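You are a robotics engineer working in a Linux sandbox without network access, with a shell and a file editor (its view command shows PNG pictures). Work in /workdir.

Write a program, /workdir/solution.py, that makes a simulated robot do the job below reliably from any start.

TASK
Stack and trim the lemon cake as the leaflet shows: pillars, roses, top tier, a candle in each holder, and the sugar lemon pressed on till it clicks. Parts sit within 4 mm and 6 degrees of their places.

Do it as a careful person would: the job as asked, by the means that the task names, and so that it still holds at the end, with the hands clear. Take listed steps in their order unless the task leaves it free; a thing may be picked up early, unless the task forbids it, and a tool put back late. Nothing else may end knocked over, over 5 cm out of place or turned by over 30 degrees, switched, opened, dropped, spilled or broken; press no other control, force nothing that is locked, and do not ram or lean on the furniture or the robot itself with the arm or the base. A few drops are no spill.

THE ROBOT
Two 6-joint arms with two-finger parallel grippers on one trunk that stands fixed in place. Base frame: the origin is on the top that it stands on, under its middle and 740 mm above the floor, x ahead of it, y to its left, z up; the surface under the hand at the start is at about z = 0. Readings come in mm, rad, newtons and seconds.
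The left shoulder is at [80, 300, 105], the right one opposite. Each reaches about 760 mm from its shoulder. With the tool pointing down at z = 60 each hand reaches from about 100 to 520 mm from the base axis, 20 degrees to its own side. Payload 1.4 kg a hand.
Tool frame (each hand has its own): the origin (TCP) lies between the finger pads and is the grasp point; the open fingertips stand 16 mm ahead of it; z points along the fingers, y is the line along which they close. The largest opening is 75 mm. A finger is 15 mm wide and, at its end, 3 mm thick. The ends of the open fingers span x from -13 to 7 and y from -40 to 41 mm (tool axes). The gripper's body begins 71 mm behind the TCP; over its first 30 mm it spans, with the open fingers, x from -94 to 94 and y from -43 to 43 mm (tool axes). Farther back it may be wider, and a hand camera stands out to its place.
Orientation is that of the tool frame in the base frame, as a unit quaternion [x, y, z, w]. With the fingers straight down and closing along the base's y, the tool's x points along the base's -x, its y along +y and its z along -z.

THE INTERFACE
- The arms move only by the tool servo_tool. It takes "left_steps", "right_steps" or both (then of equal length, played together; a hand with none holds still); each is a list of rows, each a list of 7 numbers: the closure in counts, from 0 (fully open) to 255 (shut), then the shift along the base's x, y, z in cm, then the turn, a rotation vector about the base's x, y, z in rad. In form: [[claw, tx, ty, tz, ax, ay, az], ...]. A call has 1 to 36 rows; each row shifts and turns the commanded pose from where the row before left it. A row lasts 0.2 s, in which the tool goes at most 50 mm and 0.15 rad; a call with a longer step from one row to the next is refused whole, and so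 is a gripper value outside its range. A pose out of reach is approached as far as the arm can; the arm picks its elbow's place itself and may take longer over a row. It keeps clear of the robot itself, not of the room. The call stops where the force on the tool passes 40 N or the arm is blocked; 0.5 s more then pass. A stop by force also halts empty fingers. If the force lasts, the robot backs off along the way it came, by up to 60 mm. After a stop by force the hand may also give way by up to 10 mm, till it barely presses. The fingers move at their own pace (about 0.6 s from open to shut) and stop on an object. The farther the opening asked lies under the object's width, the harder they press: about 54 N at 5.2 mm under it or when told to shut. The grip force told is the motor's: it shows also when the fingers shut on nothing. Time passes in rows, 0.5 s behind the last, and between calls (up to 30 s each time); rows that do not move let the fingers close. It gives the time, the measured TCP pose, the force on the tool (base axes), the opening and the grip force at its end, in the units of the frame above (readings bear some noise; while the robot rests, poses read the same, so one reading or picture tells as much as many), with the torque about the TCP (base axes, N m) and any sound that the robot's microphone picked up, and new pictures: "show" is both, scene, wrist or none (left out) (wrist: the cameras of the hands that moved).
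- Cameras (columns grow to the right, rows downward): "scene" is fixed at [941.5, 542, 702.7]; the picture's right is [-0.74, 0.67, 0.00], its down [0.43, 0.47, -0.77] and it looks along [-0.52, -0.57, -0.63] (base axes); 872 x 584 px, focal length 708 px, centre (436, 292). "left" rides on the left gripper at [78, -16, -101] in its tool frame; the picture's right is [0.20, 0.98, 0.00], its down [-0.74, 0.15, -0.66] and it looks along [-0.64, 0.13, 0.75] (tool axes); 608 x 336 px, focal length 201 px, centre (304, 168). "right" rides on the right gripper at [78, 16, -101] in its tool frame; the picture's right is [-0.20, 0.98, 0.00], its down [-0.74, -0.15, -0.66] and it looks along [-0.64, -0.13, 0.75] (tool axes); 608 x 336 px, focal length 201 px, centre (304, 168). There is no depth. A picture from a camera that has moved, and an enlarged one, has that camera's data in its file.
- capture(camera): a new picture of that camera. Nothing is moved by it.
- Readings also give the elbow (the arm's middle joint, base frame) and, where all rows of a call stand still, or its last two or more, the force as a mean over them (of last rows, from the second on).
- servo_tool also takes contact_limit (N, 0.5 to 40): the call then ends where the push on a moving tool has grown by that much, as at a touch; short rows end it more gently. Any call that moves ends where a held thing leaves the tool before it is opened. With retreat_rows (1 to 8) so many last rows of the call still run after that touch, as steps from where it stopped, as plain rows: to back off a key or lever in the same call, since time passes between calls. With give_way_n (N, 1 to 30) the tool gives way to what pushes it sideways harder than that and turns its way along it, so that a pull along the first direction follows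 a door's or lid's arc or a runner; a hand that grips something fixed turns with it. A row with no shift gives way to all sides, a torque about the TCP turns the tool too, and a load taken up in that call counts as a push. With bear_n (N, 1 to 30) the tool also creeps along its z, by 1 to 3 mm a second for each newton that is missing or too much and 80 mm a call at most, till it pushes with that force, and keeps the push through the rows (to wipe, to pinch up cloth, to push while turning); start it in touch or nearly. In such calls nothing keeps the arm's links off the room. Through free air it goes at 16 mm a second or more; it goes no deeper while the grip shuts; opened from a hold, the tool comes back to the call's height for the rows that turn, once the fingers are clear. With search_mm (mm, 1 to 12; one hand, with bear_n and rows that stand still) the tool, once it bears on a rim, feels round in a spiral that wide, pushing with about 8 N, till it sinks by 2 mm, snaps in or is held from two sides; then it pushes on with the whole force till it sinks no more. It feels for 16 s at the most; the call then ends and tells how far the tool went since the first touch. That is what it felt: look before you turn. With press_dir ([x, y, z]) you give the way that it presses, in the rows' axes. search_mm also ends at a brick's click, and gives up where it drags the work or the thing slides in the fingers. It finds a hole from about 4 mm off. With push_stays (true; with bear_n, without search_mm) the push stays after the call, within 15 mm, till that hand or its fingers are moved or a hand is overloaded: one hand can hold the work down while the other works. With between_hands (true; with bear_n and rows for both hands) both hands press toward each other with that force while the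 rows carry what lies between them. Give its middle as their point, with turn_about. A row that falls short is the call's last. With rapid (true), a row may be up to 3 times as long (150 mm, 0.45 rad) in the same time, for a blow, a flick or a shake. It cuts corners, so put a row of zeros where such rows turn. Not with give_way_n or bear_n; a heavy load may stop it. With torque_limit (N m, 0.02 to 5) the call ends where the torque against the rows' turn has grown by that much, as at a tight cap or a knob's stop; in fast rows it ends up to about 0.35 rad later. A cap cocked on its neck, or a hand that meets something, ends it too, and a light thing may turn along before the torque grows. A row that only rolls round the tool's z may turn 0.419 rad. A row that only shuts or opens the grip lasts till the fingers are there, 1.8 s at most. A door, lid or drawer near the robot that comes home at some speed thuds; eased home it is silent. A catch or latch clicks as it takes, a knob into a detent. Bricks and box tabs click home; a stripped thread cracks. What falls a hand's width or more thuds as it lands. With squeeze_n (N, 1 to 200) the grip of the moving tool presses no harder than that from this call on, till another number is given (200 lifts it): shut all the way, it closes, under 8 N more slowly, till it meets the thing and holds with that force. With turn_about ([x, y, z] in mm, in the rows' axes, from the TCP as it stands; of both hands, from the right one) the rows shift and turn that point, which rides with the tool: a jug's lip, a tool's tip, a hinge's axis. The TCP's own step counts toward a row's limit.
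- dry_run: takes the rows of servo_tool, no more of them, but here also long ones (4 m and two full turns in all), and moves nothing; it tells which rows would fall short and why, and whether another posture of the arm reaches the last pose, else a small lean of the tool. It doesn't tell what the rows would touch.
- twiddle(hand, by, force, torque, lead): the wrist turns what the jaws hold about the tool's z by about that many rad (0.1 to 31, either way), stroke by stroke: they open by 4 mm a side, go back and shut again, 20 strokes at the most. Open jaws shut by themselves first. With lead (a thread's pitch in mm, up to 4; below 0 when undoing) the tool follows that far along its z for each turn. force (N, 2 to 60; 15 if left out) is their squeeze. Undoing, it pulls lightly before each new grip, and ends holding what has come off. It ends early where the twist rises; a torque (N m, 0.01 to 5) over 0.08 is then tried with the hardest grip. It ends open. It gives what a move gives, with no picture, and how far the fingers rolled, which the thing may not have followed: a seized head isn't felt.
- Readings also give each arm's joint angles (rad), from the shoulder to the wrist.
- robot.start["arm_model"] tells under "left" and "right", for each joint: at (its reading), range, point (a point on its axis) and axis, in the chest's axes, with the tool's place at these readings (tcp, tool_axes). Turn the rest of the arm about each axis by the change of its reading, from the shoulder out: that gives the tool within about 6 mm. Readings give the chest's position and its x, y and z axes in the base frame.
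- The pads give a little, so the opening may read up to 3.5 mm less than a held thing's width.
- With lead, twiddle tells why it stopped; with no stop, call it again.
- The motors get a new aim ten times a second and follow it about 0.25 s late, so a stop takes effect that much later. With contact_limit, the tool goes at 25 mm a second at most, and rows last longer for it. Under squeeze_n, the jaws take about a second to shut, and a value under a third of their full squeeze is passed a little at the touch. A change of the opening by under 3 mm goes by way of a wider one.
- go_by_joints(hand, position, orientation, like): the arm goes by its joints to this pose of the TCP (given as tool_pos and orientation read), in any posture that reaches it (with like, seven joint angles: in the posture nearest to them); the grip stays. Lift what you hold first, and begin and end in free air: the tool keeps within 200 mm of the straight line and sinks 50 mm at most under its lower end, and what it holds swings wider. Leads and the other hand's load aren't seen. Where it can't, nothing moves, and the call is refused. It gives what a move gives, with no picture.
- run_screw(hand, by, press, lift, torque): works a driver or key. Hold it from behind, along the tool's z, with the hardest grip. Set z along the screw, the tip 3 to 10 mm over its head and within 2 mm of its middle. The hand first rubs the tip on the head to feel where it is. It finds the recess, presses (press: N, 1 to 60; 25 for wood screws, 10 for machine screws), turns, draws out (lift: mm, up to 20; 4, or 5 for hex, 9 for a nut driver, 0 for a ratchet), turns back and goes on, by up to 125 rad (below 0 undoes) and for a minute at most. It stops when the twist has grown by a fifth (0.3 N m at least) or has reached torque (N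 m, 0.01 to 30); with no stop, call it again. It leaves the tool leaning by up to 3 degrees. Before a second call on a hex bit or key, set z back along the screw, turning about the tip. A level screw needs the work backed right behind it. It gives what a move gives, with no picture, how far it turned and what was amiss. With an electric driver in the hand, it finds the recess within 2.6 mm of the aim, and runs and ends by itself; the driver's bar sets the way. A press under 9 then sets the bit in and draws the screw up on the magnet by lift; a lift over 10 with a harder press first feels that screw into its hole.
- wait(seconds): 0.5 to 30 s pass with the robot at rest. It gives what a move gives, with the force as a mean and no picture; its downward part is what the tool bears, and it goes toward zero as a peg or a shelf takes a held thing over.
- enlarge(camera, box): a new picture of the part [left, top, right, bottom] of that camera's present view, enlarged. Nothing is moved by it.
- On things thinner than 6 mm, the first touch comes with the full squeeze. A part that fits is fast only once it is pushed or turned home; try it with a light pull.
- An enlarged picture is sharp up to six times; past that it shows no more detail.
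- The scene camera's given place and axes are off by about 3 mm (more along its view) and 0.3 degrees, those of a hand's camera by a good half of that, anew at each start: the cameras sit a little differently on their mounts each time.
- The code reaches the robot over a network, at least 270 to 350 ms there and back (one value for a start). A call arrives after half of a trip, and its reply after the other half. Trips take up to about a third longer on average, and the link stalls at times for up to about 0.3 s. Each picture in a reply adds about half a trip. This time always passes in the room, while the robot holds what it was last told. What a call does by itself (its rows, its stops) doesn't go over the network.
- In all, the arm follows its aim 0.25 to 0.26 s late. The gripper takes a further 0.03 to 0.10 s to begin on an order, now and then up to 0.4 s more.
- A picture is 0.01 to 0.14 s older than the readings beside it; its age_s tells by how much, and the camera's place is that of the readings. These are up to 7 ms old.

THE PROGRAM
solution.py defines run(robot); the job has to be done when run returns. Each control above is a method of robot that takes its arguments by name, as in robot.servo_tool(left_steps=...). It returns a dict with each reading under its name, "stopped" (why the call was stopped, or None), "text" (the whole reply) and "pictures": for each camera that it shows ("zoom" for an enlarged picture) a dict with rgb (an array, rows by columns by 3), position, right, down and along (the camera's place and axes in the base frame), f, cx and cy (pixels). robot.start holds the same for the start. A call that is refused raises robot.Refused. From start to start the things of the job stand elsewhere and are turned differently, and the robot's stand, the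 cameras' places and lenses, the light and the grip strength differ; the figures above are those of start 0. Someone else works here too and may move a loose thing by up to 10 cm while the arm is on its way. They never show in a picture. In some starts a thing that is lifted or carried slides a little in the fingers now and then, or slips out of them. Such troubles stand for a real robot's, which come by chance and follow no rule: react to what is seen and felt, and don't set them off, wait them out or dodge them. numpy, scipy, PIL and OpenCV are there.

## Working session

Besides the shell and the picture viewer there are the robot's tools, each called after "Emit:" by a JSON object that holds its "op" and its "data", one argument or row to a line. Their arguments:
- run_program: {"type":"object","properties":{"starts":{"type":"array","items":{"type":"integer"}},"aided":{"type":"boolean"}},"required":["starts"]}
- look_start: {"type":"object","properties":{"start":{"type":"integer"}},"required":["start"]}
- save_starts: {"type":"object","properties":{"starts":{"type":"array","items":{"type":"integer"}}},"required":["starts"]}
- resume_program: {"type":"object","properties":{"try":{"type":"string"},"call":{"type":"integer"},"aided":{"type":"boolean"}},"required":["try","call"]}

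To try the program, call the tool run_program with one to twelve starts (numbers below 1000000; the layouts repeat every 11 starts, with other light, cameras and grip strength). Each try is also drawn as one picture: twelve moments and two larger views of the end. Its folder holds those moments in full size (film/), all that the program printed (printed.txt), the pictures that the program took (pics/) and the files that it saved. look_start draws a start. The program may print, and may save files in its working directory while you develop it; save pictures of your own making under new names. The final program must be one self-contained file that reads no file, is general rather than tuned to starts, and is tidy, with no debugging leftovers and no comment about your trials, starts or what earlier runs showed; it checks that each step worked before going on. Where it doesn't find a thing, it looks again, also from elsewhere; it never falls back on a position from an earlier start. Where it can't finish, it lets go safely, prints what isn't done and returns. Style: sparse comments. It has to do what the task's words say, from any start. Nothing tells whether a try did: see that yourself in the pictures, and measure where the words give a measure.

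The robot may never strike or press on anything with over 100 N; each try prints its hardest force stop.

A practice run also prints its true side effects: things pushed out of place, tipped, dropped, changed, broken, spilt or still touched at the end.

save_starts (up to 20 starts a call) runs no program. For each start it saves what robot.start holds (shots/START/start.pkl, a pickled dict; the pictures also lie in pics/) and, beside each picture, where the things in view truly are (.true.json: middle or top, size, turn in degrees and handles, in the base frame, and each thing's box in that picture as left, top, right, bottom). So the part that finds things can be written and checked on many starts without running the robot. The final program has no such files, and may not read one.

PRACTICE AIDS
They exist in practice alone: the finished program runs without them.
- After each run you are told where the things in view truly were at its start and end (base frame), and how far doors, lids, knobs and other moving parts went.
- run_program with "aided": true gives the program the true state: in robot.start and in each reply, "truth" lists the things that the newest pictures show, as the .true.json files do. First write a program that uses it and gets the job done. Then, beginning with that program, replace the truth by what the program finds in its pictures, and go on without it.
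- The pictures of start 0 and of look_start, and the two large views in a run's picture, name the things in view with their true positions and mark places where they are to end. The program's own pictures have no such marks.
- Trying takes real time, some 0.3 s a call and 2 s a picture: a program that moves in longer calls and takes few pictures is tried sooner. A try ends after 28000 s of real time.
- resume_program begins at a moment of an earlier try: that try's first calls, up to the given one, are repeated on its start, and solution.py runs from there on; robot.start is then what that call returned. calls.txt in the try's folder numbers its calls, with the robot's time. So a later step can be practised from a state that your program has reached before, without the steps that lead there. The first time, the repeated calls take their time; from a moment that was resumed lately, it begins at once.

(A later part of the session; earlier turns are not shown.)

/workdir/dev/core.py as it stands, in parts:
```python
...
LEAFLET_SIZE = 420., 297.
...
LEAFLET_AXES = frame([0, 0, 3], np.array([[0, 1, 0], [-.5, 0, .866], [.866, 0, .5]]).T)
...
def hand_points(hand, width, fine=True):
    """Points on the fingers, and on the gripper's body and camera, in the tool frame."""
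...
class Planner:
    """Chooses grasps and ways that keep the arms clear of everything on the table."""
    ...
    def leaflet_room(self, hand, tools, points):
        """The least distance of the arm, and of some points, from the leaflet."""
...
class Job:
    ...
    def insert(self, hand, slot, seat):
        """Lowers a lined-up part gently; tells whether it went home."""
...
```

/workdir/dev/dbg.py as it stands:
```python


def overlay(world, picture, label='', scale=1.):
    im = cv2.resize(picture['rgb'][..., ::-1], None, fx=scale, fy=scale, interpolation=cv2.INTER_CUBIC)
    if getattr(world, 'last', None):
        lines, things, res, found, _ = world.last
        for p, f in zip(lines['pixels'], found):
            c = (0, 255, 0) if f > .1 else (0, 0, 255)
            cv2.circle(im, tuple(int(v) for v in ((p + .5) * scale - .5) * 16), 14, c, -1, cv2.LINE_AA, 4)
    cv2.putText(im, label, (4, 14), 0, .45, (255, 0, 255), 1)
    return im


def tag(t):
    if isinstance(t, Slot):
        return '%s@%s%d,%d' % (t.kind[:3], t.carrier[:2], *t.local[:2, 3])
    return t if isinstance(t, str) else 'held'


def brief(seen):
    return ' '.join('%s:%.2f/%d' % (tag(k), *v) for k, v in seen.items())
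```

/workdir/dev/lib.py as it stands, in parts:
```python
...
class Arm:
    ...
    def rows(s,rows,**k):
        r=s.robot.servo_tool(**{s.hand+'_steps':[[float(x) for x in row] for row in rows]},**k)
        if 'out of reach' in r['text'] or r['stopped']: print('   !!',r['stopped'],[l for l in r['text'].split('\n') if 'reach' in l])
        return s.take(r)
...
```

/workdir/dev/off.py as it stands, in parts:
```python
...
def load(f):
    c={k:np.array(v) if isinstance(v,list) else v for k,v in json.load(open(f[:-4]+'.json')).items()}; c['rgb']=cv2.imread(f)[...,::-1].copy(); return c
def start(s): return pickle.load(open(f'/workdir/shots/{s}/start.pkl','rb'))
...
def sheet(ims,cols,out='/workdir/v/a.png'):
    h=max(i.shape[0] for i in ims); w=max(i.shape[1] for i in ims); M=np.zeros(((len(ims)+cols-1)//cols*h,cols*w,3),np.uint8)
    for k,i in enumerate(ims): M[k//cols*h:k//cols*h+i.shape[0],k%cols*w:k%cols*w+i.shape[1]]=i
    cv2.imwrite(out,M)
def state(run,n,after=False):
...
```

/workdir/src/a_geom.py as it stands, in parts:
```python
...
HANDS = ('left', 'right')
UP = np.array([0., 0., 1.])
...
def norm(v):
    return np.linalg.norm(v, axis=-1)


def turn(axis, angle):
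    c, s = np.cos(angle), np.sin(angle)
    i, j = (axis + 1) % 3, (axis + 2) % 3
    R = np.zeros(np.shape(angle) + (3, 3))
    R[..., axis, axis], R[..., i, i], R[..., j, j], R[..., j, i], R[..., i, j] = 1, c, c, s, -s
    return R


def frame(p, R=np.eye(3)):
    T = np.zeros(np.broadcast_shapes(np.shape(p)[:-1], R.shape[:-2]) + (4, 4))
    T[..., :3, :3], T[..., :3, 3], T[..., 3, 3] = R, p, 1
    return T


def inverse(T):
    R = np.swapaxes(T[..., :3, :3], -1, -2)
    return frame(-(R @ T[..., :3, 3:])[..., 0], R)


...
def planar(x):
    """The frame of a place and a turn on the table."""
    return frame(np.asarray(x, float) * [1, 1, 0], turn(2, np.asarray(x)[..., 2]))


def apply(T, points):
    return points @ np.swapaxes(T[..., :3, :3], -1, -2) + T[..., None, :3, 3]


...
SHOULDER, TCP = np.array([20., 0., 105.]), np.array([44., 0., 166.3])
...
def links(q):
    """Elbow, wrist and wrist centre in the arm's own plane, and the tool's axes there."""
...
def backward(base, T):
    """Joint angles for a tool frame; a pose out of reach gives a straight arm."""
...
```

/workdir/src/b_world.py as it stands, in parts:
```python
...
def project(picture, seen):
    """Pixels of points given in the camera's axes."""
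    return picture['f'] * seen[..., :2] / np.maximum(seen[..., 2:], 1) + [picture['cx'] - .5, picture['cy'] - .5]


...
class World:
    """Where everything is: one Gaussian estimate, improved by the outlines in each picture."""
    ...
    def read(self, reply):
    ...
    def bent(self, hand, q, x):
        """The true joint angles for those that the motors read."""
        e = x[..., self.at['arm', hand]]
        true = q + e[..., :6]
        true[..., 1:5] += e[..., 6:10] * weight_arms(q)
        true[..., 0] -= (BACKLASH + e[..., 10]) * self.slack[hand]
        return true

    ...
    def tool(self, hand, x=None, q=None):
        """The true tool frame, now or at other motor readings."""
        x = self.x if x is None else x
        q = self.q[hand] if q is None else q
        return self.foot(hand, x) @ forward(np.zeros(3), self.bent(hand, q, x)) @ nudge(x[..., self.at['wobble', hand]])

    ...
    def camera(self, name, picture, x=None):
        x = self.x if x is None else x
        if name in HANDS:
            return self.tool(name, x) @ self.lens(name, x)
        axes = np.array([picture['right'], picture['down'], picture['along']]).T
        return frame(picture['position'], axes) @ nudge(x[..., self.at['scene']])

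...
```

```bash
cd /workdir && for s in 33 34 35 36 37 38 39 40 41 42 43; do echo -n "$s: "; grep leaflet runs/017_start$s/log.txt | python -c "
import sys,re,numpy as np
L=np.array([[float(x) for x in re.findall(r'-?\d+\.?\d*',l)] for l in sys.stdin]); ok=L[:,5]>.85*L[:,5].max()
o=''; last=None
for r in L[ok]:
    if last is None or abs((r[2:5]-last)*[1,1,130]).max()>3.5: o+=' %d:(%.0f %.0f %.2f)'%(r[0],*r[2:5]); last=r[2:5]
print('fit %.2f ok %d/%d'%(np.median(L[:,5]),ok.sum(),len(L)),o[:260])"; done
```

```text
33: fit 0.89 ok 31/49  3:(277 -31 -0.04) 10:(273 -24 -0.04) 143:(276 -20 -0.04)
34: fit 0.87 ok 38/47  3:(303 -17 -0.16) 10:(295 -28 -0.16) 199:(295 -32 -0.17) 289:(299 -32 -0.17) 550:(294 -34 -0.17)
35: fit 0.92 ok 46/47  3:(251 17 0.00) 10:(255 17 0.00)
36: fit 0.86 ok 28/49  3:(272 -20 0.03) 17:(268 -27 0.04) 145:(264 -25 0.03)
37: fit 0.88 ok 40/52  3:(283 -7 0.05) 13:(280 -1 0.05) 163:(275 0 0.07) 178:(279 -0 0.05) 231:(275 -6 0.07)
38: fit 0.91 ok 22/29  11:(293 -1 0.07) 19:(289 -4 0.08)
39: fit 0.86 ok 33/49  3:(287 -33 -0.11) 20:(291 -35 -0.11) 89:(286 -34 -0.14) 104:(288 -32 -0.11) 158:(273 -23 -0.09) 178:(257 -16 -0.09) 197:(248 -20 -0.08) 347:(245 -24 -0.09) 462:(246 -20 -0.09)
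40: fit 0.88 ok 39/59  3:(299 12 0.02)
41: fit 0.88 ok 49/56  3:(293 3 0.11) 10:(297 -1 0.11) 274:(297 3 0.12)
42: fit 0.92 ok 40/51  3:(269 -1 0.05) 10:(275 -1 0.06) 13:(280 3 0.05)
43: fit 0.89 ok 30/45  3:(261 4 -0.04) 10:(260 -3 -0.04) 17:(265 -8 -0.03) 284:(264 -12 -0.04)
```

```bash
cd /workdir && awk '$1>=280 && $1<=318' runs/017_start38/moves.txt | grep ' r ' | cut -c1-150 | head -24; awk '$1>=280 && $1<=316' runs/017_start38/log.txt | grep -v '^ *[0-9]* *[0-9]*   obs\|leaflet\| grip \|look\|check' | cut -c1-120; python - <<'EOF'
import sys; sys.path.insert(0,'dev')
from off import *
import re
L=[l.split() for l in open('runs/017_start38/log.txt') if ' obs ' in l]
for l in L:
    if int(l[0]) in (296,300,305,311,312,313,327,330) and l[4]=='right':
        w,name,pic,a=state('017_start38',int(l[3])); print(l[0],l[3],w.q['right'],'true',w.bent('right',w.q['right'],w.x))
EOF
```

```text
280 r L0.4 | want 1.8 1.5 2.2 | miss -1.3 0.3 -0.0 | dq -2 -2 2 -22 2 -16 | eq 4 -1 3 -1 -6 -1 | sag -27 48 12 -267 -54 -203 | F 0 1 1
283 r L0.7 | want 0.3 -0.7 24.2 | miss 1.0 0.2 0.4 | dq -2 -37 -54 90 0 -1 | eq -2 3 -6 4 -0 0 | sag -29 48 11 -267 -52 -202 | F 0 1 -0
284 r L0.7 | want -20.6 8.4 24.1 | miss 2.4 3.8 -2.5 | dq 56 -33 -78 200 -28 99 | eq -1 14 -8 -14 4 -2 | sag -28 46 15 -270 -52 -202 | F 0 0 -1
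285 r L0.7 | want 140.1 -50.4 45.4 | miss 28.2 -14.8 -18.1 | dq -846 576 -981 584 2551 -2174 | eq -10 -143 298 -351 -163 -188 | sag -27 36 20 -260 -55
288 r L0.5 | want -22.7 2.7 -51.3 | miss 11.4 -3.8 -7.0 | dq 16 234 -324 502 -23 -43 | eq -2 -100 211 -249 -43 -22 | sag -20 136 -188 -14 59 -70 | F -
290 r L0.4 | want -11.3 4.2 1.7 | miss 2.8 -0.9 -2.2 | dq 3 85 -159 197 45 38 | eq -1 -59 121 -128 -10 -15 | sag -18 185 -293 110 80 -59 | F 1 -0 2
291 r L0.4 | want -3.1 0.9 2.3 | miss -1.5 -0.9 -5.3 | dq 1 57 -118 126 10 16 | eq -0 -35 84 -66 -6 -17 | sag -18 209 -342 161 84 -53 | F -2 0 0
292 r L0.4 | want 1.4 0.8 5.4 | miss -1.4 -0.4 -4.9 | dq 0 34 -82 65 6 17 | eq 1 -26 67 -53 -5 -9 | sag -18 223 -376 188 87 -46 | F 1 -0 1
294 r L0.4 | want 2.6 -1.3 5.5 | miss -2.2 -1.5 -4.3 | dq -5 34 -81 65 11 2 | eq -1 -23 55 -29 -7 -25 | sag -18 233 -402 209 89 -42 | F -1 1 0
295 r L0.4 | want 2.3 0.8 4.3 | miss -1.9 -0.3 -4.0 | dq -1 21 -52 27 7 25 | eq 1 -23 56 -39 -8 -7 | sag -18 243 -424 221 91 -33 | F 4 1 1
296 r L0.4 | want 1.9 0.3 4.0 | miss -5.6 -1.1 -2.7 | dq -1 23 -54 38 8 7 | eq -0 -22 49 -13 -1 6 | sag -19 252 -447 236 94 -30 | F 6 -0 2
298 r L0.4 | want 6.3 0.8 3.3 | miss -6.8 -0.8 -4.6 | dq -1 34 -71 33 7 -17 | eq 1 -28 68 -24 -2 6 | sag -18 261 -466 241 95 -32 | F 1 1 1
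299 r L0.4 | want 6.7 0.8 4.6 | miss -7.0 -1.1 -5.2 | dq -1 28 -66 23 2 -5 | eq -2 -18 56 -8 10 -6 | sag -19 272 -493 251 96 -35 | F -2 1 1
300 r L0.4 | want 6.3 2.5 5.2 | miss -6.7 -0.1 -5.0 | dq 5 17 -54 6 -10 7 | eq -0 -16 54 -12 13 -0 | sag -18 279 -516 254 92 -32 | F 3 -2 4
302 r L0.4 | want 6.7 1.5 4.1 | miss -6.8 -1.1 -5.1 | dq 3 19 -54 8 -11 2 | eq -2 -7 35 10 13 -5 | sag -18 286 -537 259 87 -32 | F -2 0 2
303 r L0.4 | want 6.7 1.1 5.1 | miss -6.1 -0.4 -5.1 | dq 2 5 -32 -12 -13 6 | eq -2 -9 41 -7 14 14 | sag -17 288 -551 255 82 -30 | F -2 0 3
304 r L0.4 | want 6.0 0.4 5.1 | miss -6.2 -0.4 -5.0 | dq 2 7 -39 5 -14 -14 | eq -2 -10 45 -9 17 8 | sag -16 292 -568 258 76 -36 | F 2 -1 6
306 r L0.0 | want 6.4 1.0 -5.3 | miss -4.3 1.1 5.0 | dq 3 9 -3 -34 -18 -7 | eq -2 -9 12 8 29 3 | sag -15 296 -586 262 69 -39 | F -1 -0 4
307 r L0.0 | want 4.2 -1.1 -7.0 | miss -2.9 1.6 7.5 | dq 2 8 -2 -18 -29 -2 | eq -1 -14 12 -2 29 5 | sag -15 296 -586 262 69 -39 | F 1 -1 4
309 r L0.0 | want 3.1 -1.8 6.5 | miss -4.3 1.8 -7.6 | dq 1 21 -80 67 -27 -9 | eq -0 -8 59 -34 28 -12 | sag -15 296 -586 262 69 -39 | F -2 -0 4
312 r L0.4 | want 4.3 -3.2 4.5 | miss -3.9 2.5 -3.7 | dq -4 2 -30 9 -18 13 | eq 2 -4 31 -16 19 5 | sag -15 296 -586 262 69 -39 | F -1 1 4
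313 r L0.4 | want 4.3 -3.4 3.8 | miss -3.9 1.9 -4.4 | dq -4 3 -30 15 -19 -5 | eq 2 5 14 6 17 -10 | sag -16 298 -599 268 61 -41 | F -2 1 3
314 r L0.4 | want 3.8 -2.1 4.4 | miss -2.9 0.5 -3.2 | dq -2 -7 -12 -7 -17 11 | eq -0 9 0 17 13 -7 | sag -17 296 -604 266 55 -37 | F 2 0 4
316 r L0.4 | want 3.8 -1.0 3.9 | miss -6.1 2.4 -5.4 | dq -1 1 -22 2 -12 1 | eq 4 -13 52 -20 13 0 | sag -17 292 -604 259 49 -34 | F -4 1 2
 280   466 at grasp [-0.52 -0.65  0.09]
 282   467 grasped 22.40 [0.55 0.53 8.6 ] 0.00
 284   472 place 10.93
 284   472 travel right 0.00
 293   491 hover [-1.37 -0.61 -5.85]
 297   495 hover [-7.11 -1.22 -3.28]
 301   499 hover [-7.74 -1.11 -3.61]
 305   503 hover [-7.59 -0.28 -3.58]
 307   507 entered [-2.73  2.7   5.7 ] [ 1.4 -0.9  4.3]
 311   509 ACROSS 0.00 0 [ 0. -0. -0.  0.]
 315   514 hover [-4.49  1.22 -3.56]
305 145 [ 0.16  0.93  0.86  1.13  1.27 -1.35] true [ 0.16  0.94  0.87  1.19  1.26 -1.4 ]
305 146 [ 0.16  0.93  0.86  1.13  1.27 -1.35] true [ 0.16  0.94  0.87  1.19  1.26 -1.4 ]
327 158 [ 0.16  0.95  0.84  1.13  1.27 -1.36] true [ 0.16  0.95  0.85  1.2   1.26 -1.41]
327 159 [ 0.16  0.95  0.84  1.13  1.27 -1.36] true [ 0.16  0.95  0.85  1.2   1.26 -1.41]
330 160 [ 0.16  0.93  0.86  1.09  1.24 -1.34] true [ 0.16  0.93  0.88  1.16  1.23 -1.39]
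330 161 [ 0.16  0.93  0.86  1.09  1.24 -1.34] true [ 0.16  0.93  0.88  1.16  1.23 -1.39]
```

```bash
cd /workdir && grep ' r L' runs/017_start38/moves.txt | head -8 | cut -c1-190; grep REPLY runs/017_start38/log.txt | cut -c1-400; head -4 runs/017_start38/calls.txt | cut -c1-1500; python - <<'EOF'
import sys; sys.path.insert(0,'dev')
from off import *
for s in range(20):
    w=World(start(s)); print(s,w.q['left'],w.q['right'])
EOF
```

```text
2 r L0.7 | want -91.7 -232.5 88.1 | miss 193.2 228.8 -4.0 | dq -757 -400 162 -224 -4 -9 | eq 746 539 -725 237 5 8 | sag 0 0 0 0 0 0 | F -3 1 -3
9 r L0.7 | want -193.2 -228.8 4.0 | miss -27.0 -3.6 -7.4 | dq -746 -539 725 -237 -5 -8 | eq -64 22 -13 88 12 -58 | sag 0 0 0 0 0 0 | F -0 0 -0
13 r L0.7 | want 27.1 3.6 7.4 | miss -8.7 2.8 -1.4 | dq 65 -22 13 -88 -12 58 | eq -18 4 -8 42 16 -12 | sag 45 -15 9 -62 -9 40 | F 2 -2 1
18 r L0.7 | want 100.7 139.4 -18.6 | miss -7.3 11.5 -3.2 | dq 513 119 -68 7 2 -34 | eq 28 -34 51 -9 -10 34 | sag 58 -18 15 -91 -20 49 | F -0 0 -0
21 r L0.7 | want 31.5 246.4 -12.8 | miss -13.7 21.6 10.7 | dq 652 -82 245 -492 22 33 | eq 69 -8 -32 37 -26 55 | sag 38 5 -21 -85 -12 25 | F 1 1 1
24 r L0.7 | want 46.2 -240.1 -32.8 | miss -7.8 -13.8 1.6 | dq -830 -13 228 -201 699 -792 | eq -11 -42 25 9 -65 -65 | sag -10 11 2 -111 6 -13 | F 0 -1 0
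27 r L0.5 | want 8.5 15.6 -26.1 | miss -2.0 -3.9 -0.6 | dq 18 59 54 -100 61 60 | eq -3 -7 3 9 -17 -28 | sag -2 41 -16 -117 52 32 | F -1 0 0
29 r L0.4 | want 2.7 3.9 1.2 | miss -2.0 -1.9 -0.6 | dq 4 7 -4 -11 17 27 | eq -2 -8 8 2 -8 -12 | sag -0 44 -17 -122 60 46 | F -2 0 -1
   2     5   REPLY None right hand out of reach, approached as far as the arm can: row 5 (row 5: joint 4 at its end (1 is at the shoulder); short by 14.0 mm and 0.035 rad)
 379   588   REPLY None right hand out of reach, approached as far as the arm can: row 18 (row 18: joint 4 at its end (1 is at the shoulder); short by 25.0 mm and 0.105 rad)
1 3.5 s servo_tool
2 5.4 s servo_tool
3 5.7 s capture
4 10.1 s enlarge
0 [-0.01  0.44  1.32  1.4  -0.   -0.01] [0.01 0.45 1.29 1.43 0.01 0.01]
1 [0.8  0.08 1.79 1.27 0.01 0.8 ] [0.01 0.45 1.28 1.43 0.01 0.  ]
2 [1.02 0.39 1.39 1.35 0.01 1.01] [0.01 0.45 1.29 1.43 0.01 0.  ]
3 [-0.01  0.44  1.32  1.4  -0.   -0.01] [0.01 0.45 1.28 1.43 0.01 0.01]
4 [-0.01  0.44  1.32  1.39 -0.01 -0.01] [0.01 0.45 1.28 1.42 0.01 0.01]
5 [-0.01  0.44  1.35  1.39 -0.   -0.01] [0.01 0.45 1.29 1.42 0.   0.01]
6 [-0.01  0.44  1.32  1.4  -0.   -0.01] [0.01 0.45 1.28 1.43 0.01 0.01]
7 [-0.01  0.44  1.32  1.4  -0.01 -0.  ] [0.01 0.45 1.28 1.43 0.   0.01]
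8 [-0.01  0.44  1.32  1.4  -0.   -0.01] [0.01 0.45 1.29 1.43 0.   0.01]
9 [-0.01  0.44  1.32  1.39 -0.01 -0.  ] [0.01 0.45 1.29 1.42 0.01 0.01]
10 [-0.01  0.44  1.32  1.39 -0.01 -0.01] [0.01 0.45 1.29 1.43 0.   0.01]
11 [-0.01  0.44  1.32  1.4  -0.   -0.01] [0.01 0.45 1.28 1.43 0.   0.01]
12 [0.8  0.08 1.79 1.27 0.01 0.8 ] [0.01 0.45 1.28 1.43 0.01 0.  ]
13 [1.02 0.39 1.39 1.35 0.01 1.01] [0.01 0.45 1.29 1.43 0.01 0.  ]
14 [-0.01  0.44  1.32  1.4  -0.   -0.01] [0.01 0.45 1.28 1.43 0.01 0.01]
15 [-0.01  0.44  1.32  1.39 -0.01 -0.01] [0.01 0.45 1.28 1.42 0.01 0.01]
16 [-0.01  0.44  1.35  1.39 -0.01 -0.01] [0.01 0.45 1.28 1.43 0.   0.01]
17 [-0.01  0.44  1.32  1.4  -0.   -0.01] [0.01 0.45 1.28 1.43 0.01 0.01]
18 [-0.01  0.44  1.32  1.4  -0.01 -0.  ] [0.01 0.45 1.29 1.43 0.   0.01]
19 [-0.01  0.44  1.32  1.4  -0.   -0.01] [0.01 0.45 1.29 1.43 0.   0.01]
```

```bash
cd /workdir && python - <<'EOF'
import numpy as np,glob
np.set_printoptions(precision=0,suppress=True,linewidth=200)
for d in sorted(glob.glob('runs/017*')):
    for h in 'lr':
        L=[l.split('|') for l in open(d+'/moves.txt') if l.split()[1]==h]
        S=np.array([[float(x) for x in l[5].split()[1:]] for l in L]); 
        M=np.array([[float(x) for x in l[2].split()[1:]] for l in L if 'L0.7' in l[0]])
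        print(d[-2:],h,'sag med',np.median(S,0),'min',S.min(0),'max',S.max(0),'travel miss rms',np.sqrt((M[2:]**2).mean(0)))
EOF
```

```text
33 l sag med [-1. -6.  4.  0. -1.  1.] min [ -6. -21. -12. -13.  -8.  -4.] max [ 8.  7. 28. 15.  5. 17.] travel miss rms [1. 1. 2.]
33 r sag med [ 1. -2.  0. -4. -1.  3.] min [ -3. -16. -19. -46. -11.  -5.] max [ 6.  9. 13. 10.  6. 10.] travel miss rms [1. 1. 2.]
34 l sag med [ 0. -5.  6. -4.  2. -2.] min [ -5. -20. -12. -22.  -6.  -8.] max [ 6. 31. 35.  9.  8.  8.] travel miss rms [1. 1. 2.]
34 r sag med [ 0. -4.  6. -7.  2.  0.] min [ -5. -28.  -9. -47. -29.  -5.] max [ 3.  5. 28. 13. 20. 10.] travel miss rms [1. 2. 3.]
35 l sag med [ 0. -1. -3.  4. -1. -3.] min [ -7. -10. -17. -10.  -7. -11.] max [ 4.  7.  9. 15.  5.  4.] travel miss rms [1. 1. 1.]
35 r sag med [ 0.  0. -1. -5.  2.  0.] min [ -2. -11. -16. -60.  -6.  -5.] max [ 5. 10.  8.  4. 24.  8.] travel miss rms [2. 1. 3.]
36 l sag med [-1. -4.  4. -3.  3.  1.] min [ -5. -12.  -8. -17.  -7.  -6.] max [ 4.  5. 27.  8.  9.  6.] travel miss rms [1. 1. 2.]
36 r sag med [ 0. -4.  5. -9.  1.  0.] min [ -4. -24.  -8. -57.  -7.  -7.] max [ 5.  4. 14.  4. 27. 14.] travel miss rms [1. 1. 2.]
37 l sag med [ 0. -1.  1. -3.  1.  0.] min [ -3.  -9. -14. -15.  -6. -10.] max [ 5.  8. 17. 10.  7.  8.] travel miss rms [1. 1. 2.]
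37 r sag med [ 0.  3. -8.  3.  1. -1.] min [ -4. -14. -32. -38.  -3.  -7.] max [ 5. 18.  5. 20. 17.  5.] travel miss rms [1. 1. 2.]
38 l sag med [-1.  0.  0. -2.  1.  0.] min [-4. -5. -7. -8. -5. -2.] max [5. 4. 6. 5. 7. 8.] travel miss rms [1. 1. 1.]
38 r sag med [-19.  47. -20. -83.  30. -19.] min [ -32.  -19. -910. -270.  -55. -203.] max [ 58. 313.  23. 303. 108.  62.] travel miss rms [29. 14. 21.]
39 l sag med [ 2. -2.  3. -3. -3.  1.] min [ -4. -24. -17. -25. -10.  -5.] max [ 9. 10. 46. 13.  8. 12.] travel miss rms [1. 1. 2.]
39 r sag med [ 0. -1.  1. -2.  1. -1.] min [ -3. -20. -14. -34.  -4.  -8.] max [13. 26. 22. 72. 28.  7.] travel miss rms [2. 1. 3.]
40 l sag med [ 1. -2. -1.  4. -1.  1.] min [ -7.  -9. -21. -10.  -6.  -7.] max [ 8. 11. 13. 22. 10. 12.] travel miss rms [1. 1. 1.]
40 r sag med [-1. -5.  3. -2.  2.  1.] min [ -8. -22. -15. -38.  -6.  -6.] max [ 5.  6. 27.  8. 11.  7.] travel miss rms [1. 1. 2.]
41 l sag med [ 1. -6.  6. -4. -2.  2.] min [ -3. -22.  -7. -22.  -9.  -7.] max [ 9.  4. 33. 15.  6. 19.] travel miss rms [1. 1. 1.]
41 r sag med [-1. -4.  0.  0.  2. -2.] min [ -7. -23. -26. -26.  -4. -10.] max [ 3.  5. 13. 14. 13.  4.] travel miss rms [1. 1. 2.]
42 l sag med [ 0.  2. -5.  3.  0.  0.] min [ -6. -13. -29. -15.  -8.  -9.] max [ 6. 15. 25. 22.  8. 12.] travel miss rms [1. 1. 2.]
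42 r sag med [-1. -7.  2. -2.  3. -2.] min [ -7. -24. -13. -46.  -3. -14.] max [ 4.  5. 12. 11. 15.  2.] travel miss rms [1. 1. 3.]
43 l sag med [-3. -5.  4. -3.  3. -4.] min [-10. -15.  -9. -12.  -5. -14.] max [ 3.  3. 17.  8. 10.  4.] travel miss rms [1. 1. 1.]
43 r sag med [-1. -2. -2. -2.  2. -2.] min [ -4. -16. -18. -46.  -3.  -9.] max [ 2.  8.  7.  8. 19.  4.] travel miss rms [1. 1. 2.]
```

```bash
cd /workdir && cat > dev/leafroom.py <<'EOF'
from off import *
import re
def parts(w,h,q=None):
    q=w.q[h] if q is None else q
    T=w.tool(h,q=q); P=Planner(w); f,b=hand_points(h,w.width[h])
    qq=backward(w.base[h],T); elbow,wrist,centre,_=links(qq); t=np.linspace(0,1,40)[:,None]
    F=frame(w.base[h],turn(2,qq[0])); V=inverse(planar(w.leaflet)@LEAFLET_AXES); half=np.array([*LEAFLET_SIZE,0])/2
    def d(p): l=apply(V,p); return norm(np.maximum(abs(l-half*[0,1,0])-half,0)),l
    u,l=d(apply(F,SHOULDER+t*(elbow-SHOULDER))); k=u.argmin()
    fo,_=d(apply(F,elbow+t*(wrist-elbow))); wr,_=d(apply(F,np.array([wrist,centre]))); hd,lh=d(apply(T,np.vstack([f,b])))
    return P.leaflet_room(h,T,apply(T,b)),u[k],t[k,0],l[k],fo.min(),wr,hd.min(),np.vstack([f,b])[hd.argmin()]
if __name__=='__main__':
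  for run in sys.argv[1:]:
    d=glob.glob(f'/workdir/runs/{run}*')[0]; log=open(d+'/log.txt').read().split('\n'); lean={int(l.split()[0]):re.search(r'(\d+) N',l)[1] for l in log if 'leant' in l}
    last=None; rows=[]
    for l in log:
        x=l.split()
        if len(x)>4 and x[2]=='obs' and x[4] in HANDS and x[0]!=last:
            last=x[0]; w,name,pic,a=state(run,int(x[3])); r=parts(w,name); rows.append((int(x[0]),name,r,w.leaflet))
    groups=[]
    for r in rows:
        if r[2][0]<12:
            if groups and r[0]-groups[-1][-1][0]<14 and r[1]==groups[-1][-1][1]: groups[-1].append(r)
            else: groups.append([r])
    for g in groups:
        c,name,r,lf=min(g,key=lambda r:r[2][0])
        print(run[-2:],g[0][0],g[-1][0],name[0],'room %.0f upper %.0f t%.2f'%r[:3],r[3].round(),'fore %.0f'%r[4],'wrist',r[5].round(),'hand %.0f'%r[6],'N',max([int(v) for k,v in lean.items() if g[0][0]-2<=k<=g[-1][0]+2],default=0))
EOF
cd dev; python leafroom.py 017_start33 017_start34 017_start35 017_start36 017_start37 017_start38 017_start39 017_start40 017_start41 017_start42 017_start43
```

```text
33 35 50 r room 10 upper 36 t0.56 [-245.  268.    7.] fore 105 wrist [247. 271.] hand 156 N 0
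33 106 106 r room 12 upper 42 t0.64 [-249.  311.   -4.] fore 93 wrist [165. 188.] hand 75 N 0
33 179 179 r room 11 upper 73 t0.59 [-273.  316.  -33.] fore 70 wrist [113. 130.] hand 11 N 0
33 225 238 l room -1 upper 26 t0.62 [234. 237.  11.] fore 99 wrist [304. 298.] hand 154 N 0
33 399 407 r room 9 upper 39 t0.64 [-248.  303.    4.] fore 103 wrist [261. 276.] hand 149 N 0
34 67 76 r room 10 upper 37 t0.54 [-244.  246.   14.] fore 111 wrist [292. 306.] hand 193 N 0
34 155 165 r room 9 upper 35 t0.59 [-241.  266.   17.] fore 102 wrist [258. 264.] hand 151 N 0
34 194 194 l room 12 upper 50 t0.77 [250. 326.  -8.] fore 78 wrist [215. 234.] hand 114 N 0
34 213 234 l room 5 upper 43 t0.77 [241. 324. -11.] fore 71 wrist [208. 230.] hand 109 N 18
34 377 388 r room 7 upper 33 t0.51 [-240.  231.   14.] fore 120 wrist [312. 328.] hand 218 N 0
34 526 530 l room 8 upper 46 t0.77 [252. 316.  -5.] fore 75 wrist [297. 311.] hand 178 N 0
34 638 649 r room 8 upper 35 t0.54 [-243.  251.   12.] fore 108 wrist [293. 315.] hand 208 N 0
35 32 32 l room 5 upper 33 t0.62 [240. 308. -11.] fore 77 wrist [110. 126.] hand 15 N 0
35 213 225 l room 7 upper 34 t0.51 [243. 251.   6.] fore 113 wrist [313. 298.] hand 142 N 0
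35 352 363 r room 10 upper 43 t0.67 [-252.  306.    4.] fore 96 wrist [191. 205.] hand 93 N 0
35 597 615 r room 10 upper 40 t0.62 [-246.  269.   16.] fore 97 wrist [280. 293.] hand 187 N 0
36 120 129 r room 10 upper 37 t0.59 [-247.  282.    4.] fore 106 wrist [296. 301.] hand 187 N 0
36 156 156 r room 8 upper 37 t0.62 [-240.  311.  -16.] fore 87 wrist [154. 187.] hand 84 N 0
36 226 226 l room 10 upper 37 t0.59 [242. 235.  18.] fore 104 wrist [296. 308.] hand 182 N 0
36 640 651 r room 10 upper 39 t0.62 [-247.  305.   -8.] fore 107 wrist [279. 303.] hand 190 N 0
37 37 54 r room 10 upper 38 t0.62 [-247.  259.    9.] fore 102 wrist [325. 328.] hand 215 N 0
37 217 226 l room -1 upper 25 t0.56 [232. 236.  12.] fore 105 wrist [256. 263.] hand 139 N 0
37 342 352 l room 10 upper 42 t0.69 [249. 303.  16.] fore 93 wrist [170. 171.] hand 40 N 0
37 407 412 r room 9 upper 41 t0.67 [-244.  317.  -11.] fore 98 wrist [255. 271.] hand 145 N 0
37 432 432 l room 12 upper 38 t0.59 [244. 252.  18.] fore 103 wrist [308. 307.] hand 176 N 0
37 494 506 l room 8 upper 40 t0.67 [245. 288.  19.] fore 94 wrist [246. 260.] hand 140 N 0
37 574 574 l room 11 upper 37 t0.59 [242. 248.  19.] fore 105 wrist [312. 330.] hand 210 N 0
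37 659 661 l room 9 upper 39 t0.62 [245. 266.  16.] fore 97 wrist [304. 304.] hand 174 N 0
37 691 696 r room 12 upper 44 t0.67 [-253.  298.    7.] fore 99 wrist [312. 325.] hand 210 N 0
38 113 113 r room 12 upper 45 t0.69 [-240.  326.  -17.] fore 94 wrist [253. 257.] hand 112 N 0
38 207 207 r room 1 upper 85 t0.64 [-245.  346.  -60.] fore 82 wrist [105. 101.] hand 1 N 0
38 271 271 r room 5 upper 71 t0.67 [-224.  345.  -51.] fore 72 wrist [94. 82.] hand 5 N 0
39 36 36 r room 12 upper 39 t0.59 [-248.  278.   10.] fore 104 wrist [276. 287.] hand 177 N 0
39 117 122 r room 9 upper 39 t0.64 [-248.  299.    9.] fore 103 wrist [252. 244.] hand 112 N 0
39 152 152 l room 9 upper 61 t0.72 [245. 337. -29.] fore 84 wrist [173. 159.] hand 9 N 0
39 159 171 r room 0 upper 49 t0.62 [-256.  310.  -12.] fore 79 wrist [100.  97.] hand 0 N 0
39 325 342 l room 8 upper 40 t0.67 [243. 317. -11.] fore 76 wrist [116. 120.] hand 10 N 0
39 465 472 l room 5 upper 31 t0.56 [240. 238.   9.] fore 110 wrist [336. 335.] hand 223 N 0
39 493 493 l room 12 upper 43 t0.64 [251. 283.  13.] fore 98 wrist [309. 308.] hand 173 N 0
39 554 565 l room 10 upper 40 t0.64 [247. 278.  14.] fore 97 wrist [315. 326.] hand 195 N 0
40 195 204 r room 2 upper 36 t0.69 [-244.  275.   12.] fore 84 wrist [282. 284.] hand 145 N 7
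40 225 233 l room 6 upper 32 t0.59 [240. 222.  11.] fore 113 wrist [333. 330.] hand 226 N 0
40 578 604 l room 0 upper 94 t0.59 [280. 329. -54.] fore 52 wrist [ 87. 107.] hand 0 N 0
41 186 186 r room 11 upper 47 t0.72 [-235.  331.  -21.] fore 82 wrist [197. 206.] hand 92 N 0
41 383 383 r room 9 upper 85 t0.67 [-243.  351.  -58.] fore 83 wrist [147. 134.] hand 9 N 0
41 469 477 l room 10 upper 36 t0.59 [242. 237.  17.] fore 106 wrist [311. 321.] hand 211 N 0
41 500 504 l room 11 upper 41 t0.62 [248. 262.  16.] fore 96 wrist [295. 298.] hand 184 N 0
41 556 556 l room 11 upper 41 t0.62 [248. 261.  16.] fore 96 wrist [295. 298.] hand 183 N 0
41 631 637 r room 5 upper 43 t0.74 [-188.  331.  -27.] fore 53 wrist [109. 125.] hand 6 N 0
42 80 80 r room 11 upper 44 t0.67 [-249.  315.  -11.] fore 88 wrist [184. 214.] hand 102 N 0
42 589 589 l room 11 upper 37 t0.56 [245. 245.  13.] fore 109 wrist [330. 339.] hand 212 N 0
43 36 47 r room 9 upper 35 t0.59 [-242.  270.   15.] fore 103 wrist [221. 240.] hand 128 N 0
43 105 105 r room 12 upper 42 t0.64 [-251.  307.   -0.] fore 89 wrist [137. 154.] hand 42 N 0
43 268 268 l room 11 upper 45 t0.67 [250. 316.  -8.] fore 95 wrist [186. 162.] hand 11 N 0
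43 580 596 r room 10 upper 36 t0.59 [-244.  273.   14.] fore 103 wrist [295. 301.] hand 197 N 0
```

```bash
cd /workdir && cat > dev/armshape.py <<'EOF'
from leafroom import *
rows=[]
for d in sorted(glob.glob('/workdir/runs/017*')):
    run=d.split('/')[-1]; log=open(d+'/log.txt').read().split('\n'); lean={int(l.split()[0]):int(re.search(r'(\d+) N',l)[1]) for l in log if 'leant' in l}
    last=None
    for l in log:
        x=l.split()
        if len(x)>4 and x[2]=='obs' and x[4] in HANDS and x[0]!=last:
            last=x[0]; w,h,pic,a=state(run,int(x[3])); q=w.q[h]
            F=frame(w.base[h],turn(2,q[0]))@frame(SHOULDER,turn(1,q[1])); s=1 if h=='left' else -1
            edge=np.vstack([np.linspace([210*s,100,0],[210*s,297,0],100),np.linspace([210*s,297,0],[100*s,297,0],55)])
            p=apply(inverse(F)@planar(w.leaflet)@LEAFLET_AXES,edge)*[1,s,1]
            rows.append((int(run[-2:]),int(x[0]),s,max([lean.get(int(x[0])-k,0) for k in (1,2)]),p))
pickle.dump(rows,open('/workdir/dev/armshape.pkl','wb'))
EOF
cd dev; python armshape.py; cat > armplot.py <<'EOF'
from off import *
rows=pickle.load(open('/workdir/dev/armshape.pkl','rb')); ims=[]
for z0,z1 in ((100,140),(140,165),(165,185),(185,205),(205,225),(225,290)):
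    im=np.full((360,400,3),255,np.uint8); P=lambda p:(int(200+p[1]*2.5),int(140+p[0]*2.5))
    for r in (25,35,45): cv2.circle(im,(200,140),int(r*2.5),(200,200,200))
    for con in (0,1):
        for run,c,s,N,p in rows:
            if (N>0)==con:
                for k in p[(p[:,2]>=z0)&(p[:,2]<z1)]: cv2.circle(im,P(k),1,(0,0,255) if N else (255,0,0) if s>0 else (0,160,0),-1)
    cv2.putText(im,'along %d-%d'%(z0,z1),(5,15),0,.5,0); ims.append(im)
sheet(ims,3)
EOF
python armplot.py
```

```text
(no output)
```

View /workdir/v/a.png

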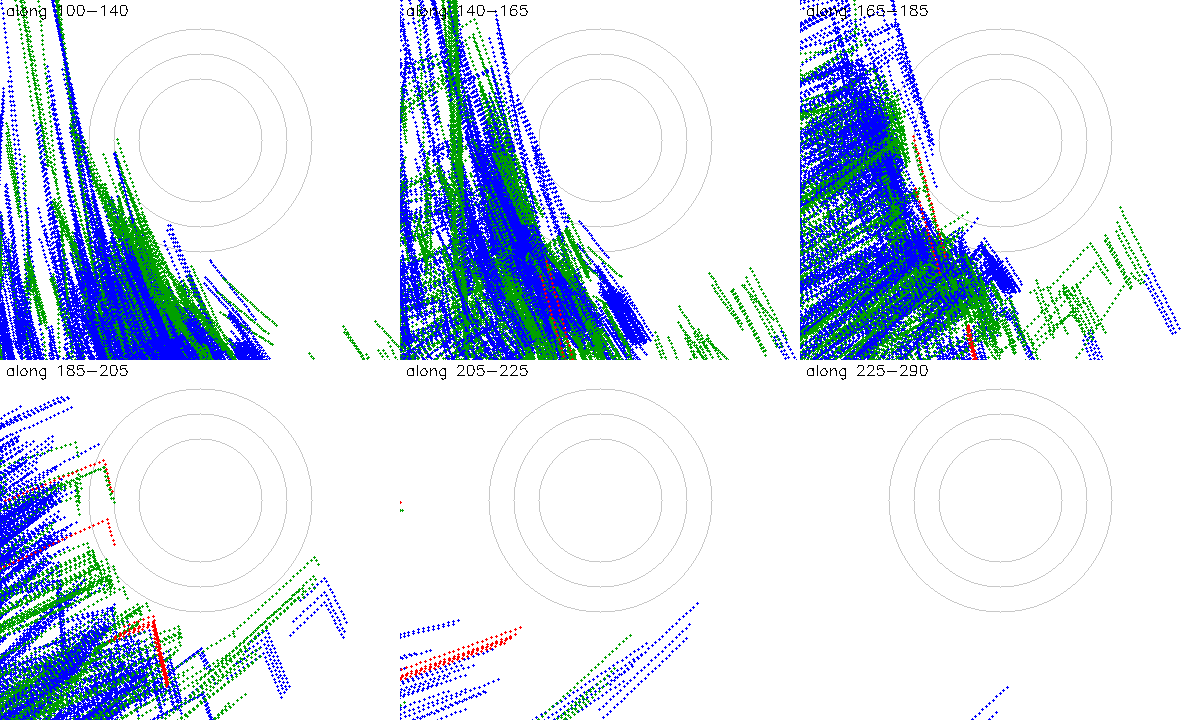

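```bash
cd /workdir/dev && sed -i 's/q=w.q\[h\]$/q=backward(w.base[h],w.tool(h))/' armshape.py && python armshape.py && python armplot.py && cp ../v/a.png ../v/b.png; python - <<'EOF'
from off import *
ims=[]
for run,c0,c1,h in (('017_start34',205,214,'left'),('017_start40',188,196,'right'),('017_start34',238,246,'left')):
    for l in open(f'/workdir/runs/{run}/log.txt'):
        x=l.split()
        if len(x)>4 and x[2]=='obs' and x[4]=='scene' and c0<=int(x[0])<=c1:
            w,name,pic,a=state(run,int(x[3])); V=inverse(w.camera('scene',pic)); q=backward(w.base[h],w.tool(h))
            F=frame(w.base[h],turn(2,q[0]))@frame(SHOULDER,turn(1,q[1]))
            c=project(pic,apply(V@F,np.array([[0,0,190.]])))[0]; S=4; o=c-[50,55]
            M=np.float32([[S,0,-o[0]*S],[0,S,-o[1]*S]]); im=cv2.warpAffine(pic['rgb'][...,::-1],M,(400,440),flags=cv2.INTER_CUBIC)
            for p in project(pic,apply(V@F,np.outer([100,150,200,264],UP))): cv2.circle(im,tuple(((p-o)*S).astype(int)),3,(0,0,255),-1)
            L=project(pic,apply(V@planar(w.leaflet)@LEAFLET_AXES,np.array([[-210,0,0],[-210,297,0],[210,297,0],[210,0,0.]])))
            cv2.polylines(im,[((L-o)*S).astype(np.int32)],True,(0,255,0),1); ims.append(im); print(run,x[0],w.leaflet); break
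b=cv2.imread('/workdir/v/b.png'); sheet(ims,3); a=cv2.imread('/workdir/v/a.png'); cv2.imwrite('/workdir/v/a.png',np.vstack([a,np.hstack([b[:300,800:],b[360:660,:800]])]))
EOF
```

```text
017_start34 210 [294.7  -31.9   -0.17]
017_start40 194 [299.9   12.     0.02]
017_start34 240 [296.   -34.6   -0.17]
```

View /workdir/v/a.png

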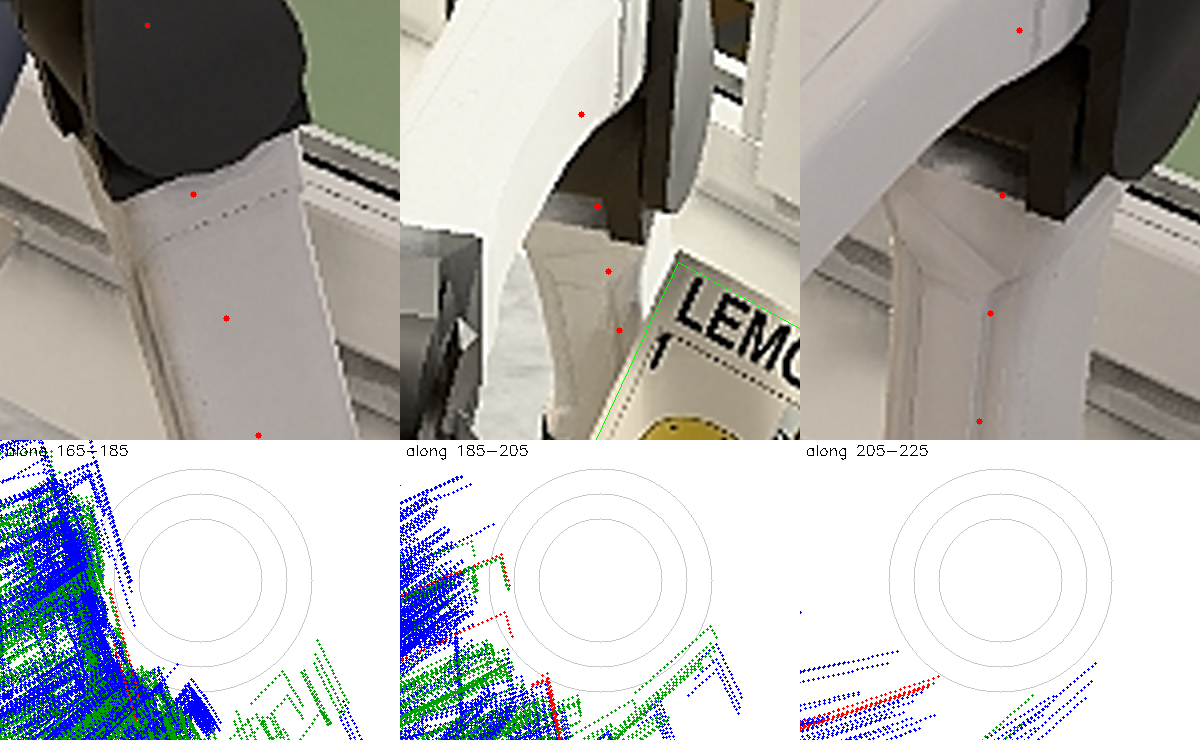

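```bash
cd /workdir/dev && python - <<'EOF'
from leafroom import *
run='017_start39'; last=None; ims=[]
for l in open(f'/workdir/runs/{run}/log.txt'):
    x=l.split()
    if not 118<=int(x[0])<=200: continue
    if x[2] in('ROUTE','travel','leaflet','place','entered'): print(l.strip()[:90])
    if len(x)>4 and x[2]=='obs' and x[0]!=last:
        last=x[0]; w,name,pic,a=state(run,int(x[3]))
        if name in HANDS:
            r=parts(w,name)
            if r[0]<25: print('    ',x[0],name[0],'room %.0f'%r[0],'fore %.0f'%r[4],'wrist',r[5].round(),'hand %.0f'%r[6],r[7].round(),w.q[name])
        elif int(x[0])>135:
            V=inverse(w.camera('scene',pic)); c=project(pic,apply(V,np.array([[340,-20,140.]])))[0]; S=1.3; o=c-[150,130]
            M=np.float32([[S,0,-o[0]*S],[0,S,-o[1]*S]]); im=cv2.warpAffine(pic['rgb'][...,::-1],M,(400,340),flags=cv2.INTER_CUBIC)
            L=project(pic,apply(V@planar(w.leaflet)@LEAFLET_AXES,np.array([[-210,0,0],[-210,297,0],[210,297,0],[210,0,0.]])))
            cv2.polylines(im,[((L-o)*S).astype(np.int32)],True,(0,255,0),1); cv2.putText(im,x[0],(5,15),0,.6,(0,0,255),2); ims.append(im)
sheet(ims[:6],3)
EOF
```

```text
     119 r room 9 fore 103 wrist [252. 244.] hand 112 [ 101.   34. -111.] [ 0.56  0.29  1.44  0.87  0.17 -0.28]
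120   226 entered [-0.24 -0.1   0.06] [0.8 0.9 1. ]
     122 r room 9 fore 103 wrist [235. 228.] hand 95 [ 101.   34. -111.] [ 0.56  0.29  1.58  0.73  0.18 -0.28]
125   235 travel right 0.00
127   240 ROUTE rose left 26.47 30.00 ros@tr-70,-25 ros@ca35,60
127   240 travel left 0.00
129   264 leaflet [285.3  -29.4   -0.09] 0.64
140   281 place 1.13
140   281 travel left 0.00
142   286 leaflet [288.1 -33.3  -0.1] 0.76
     143 l room 19 fore 97 wrist [185. 169.] hand 19 [ 106.   -9. -111.] [-0.83  0.34  1.42  1.    0.33 -0.68]
     145 l room 22 fore 89 wrist [187. 172.] hand 22 [ 106.   -9. -111.] [-0.79  0.39  1.43  0.92  0.31 -0.66]
     149 l room 21 fore 88 wrist [185. 171.] hand 21 [ 106.   -9. -111.] [-0.8   0.39  1.44  0.9   0.31 -0.65]
150   297 entered [0.45 0.   1.35] [ 0.8 -0.4  0. ]
     152 l room 9 fore 84 wrist [173. 159.] hand 9 [ 106.   -9. -111.] [-0.8   0.39  1.53  0.81  0.31 -0.65]
155   305 ROUTE rose right 20.23 60.00 ros@ca35,60 ros@ca-35,-60
155   305 travel left 0.00
156   313 travel right 0.00
158   319 leaflet [273.2  -22.9   -0.09] 0.83
     159 r room 0 fore 90 wrist [105.  99.] hand 0 [ 101.   34. -111.] [ 1.03  0.07  1.92  0.34 -0.79  0.6 ]
     161 r room 0 fore 79 wrist [100.  97.] hand 0 [  97.    7. -120.] [ 0.99  0.15  1.99  0.15 -0.74  0.58]
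     171 r room 0 fore 67 wrist [82. 78.] hand 0 [ 89.   5. -91.] [ 1.    0.19  2.07  0.06 -0.74  0.57]
176   345 place 10.69
176   345 travel right 0.00
178   352 leaflet [257.3  -16.2   -0.09] 0.86
189   366 entered [ 0.07 -1.24 -1.8 ] [ 1.1 -0.5  0.1]
194   375 ROUTE rose left 14.15 55.00 ros@tr70,25 ros@ca35,-60
194   375 travel right 0.00
195   394 travel left 0.00
197   398 leaflet [247.9  -20.3   -0.08] 0.91
```

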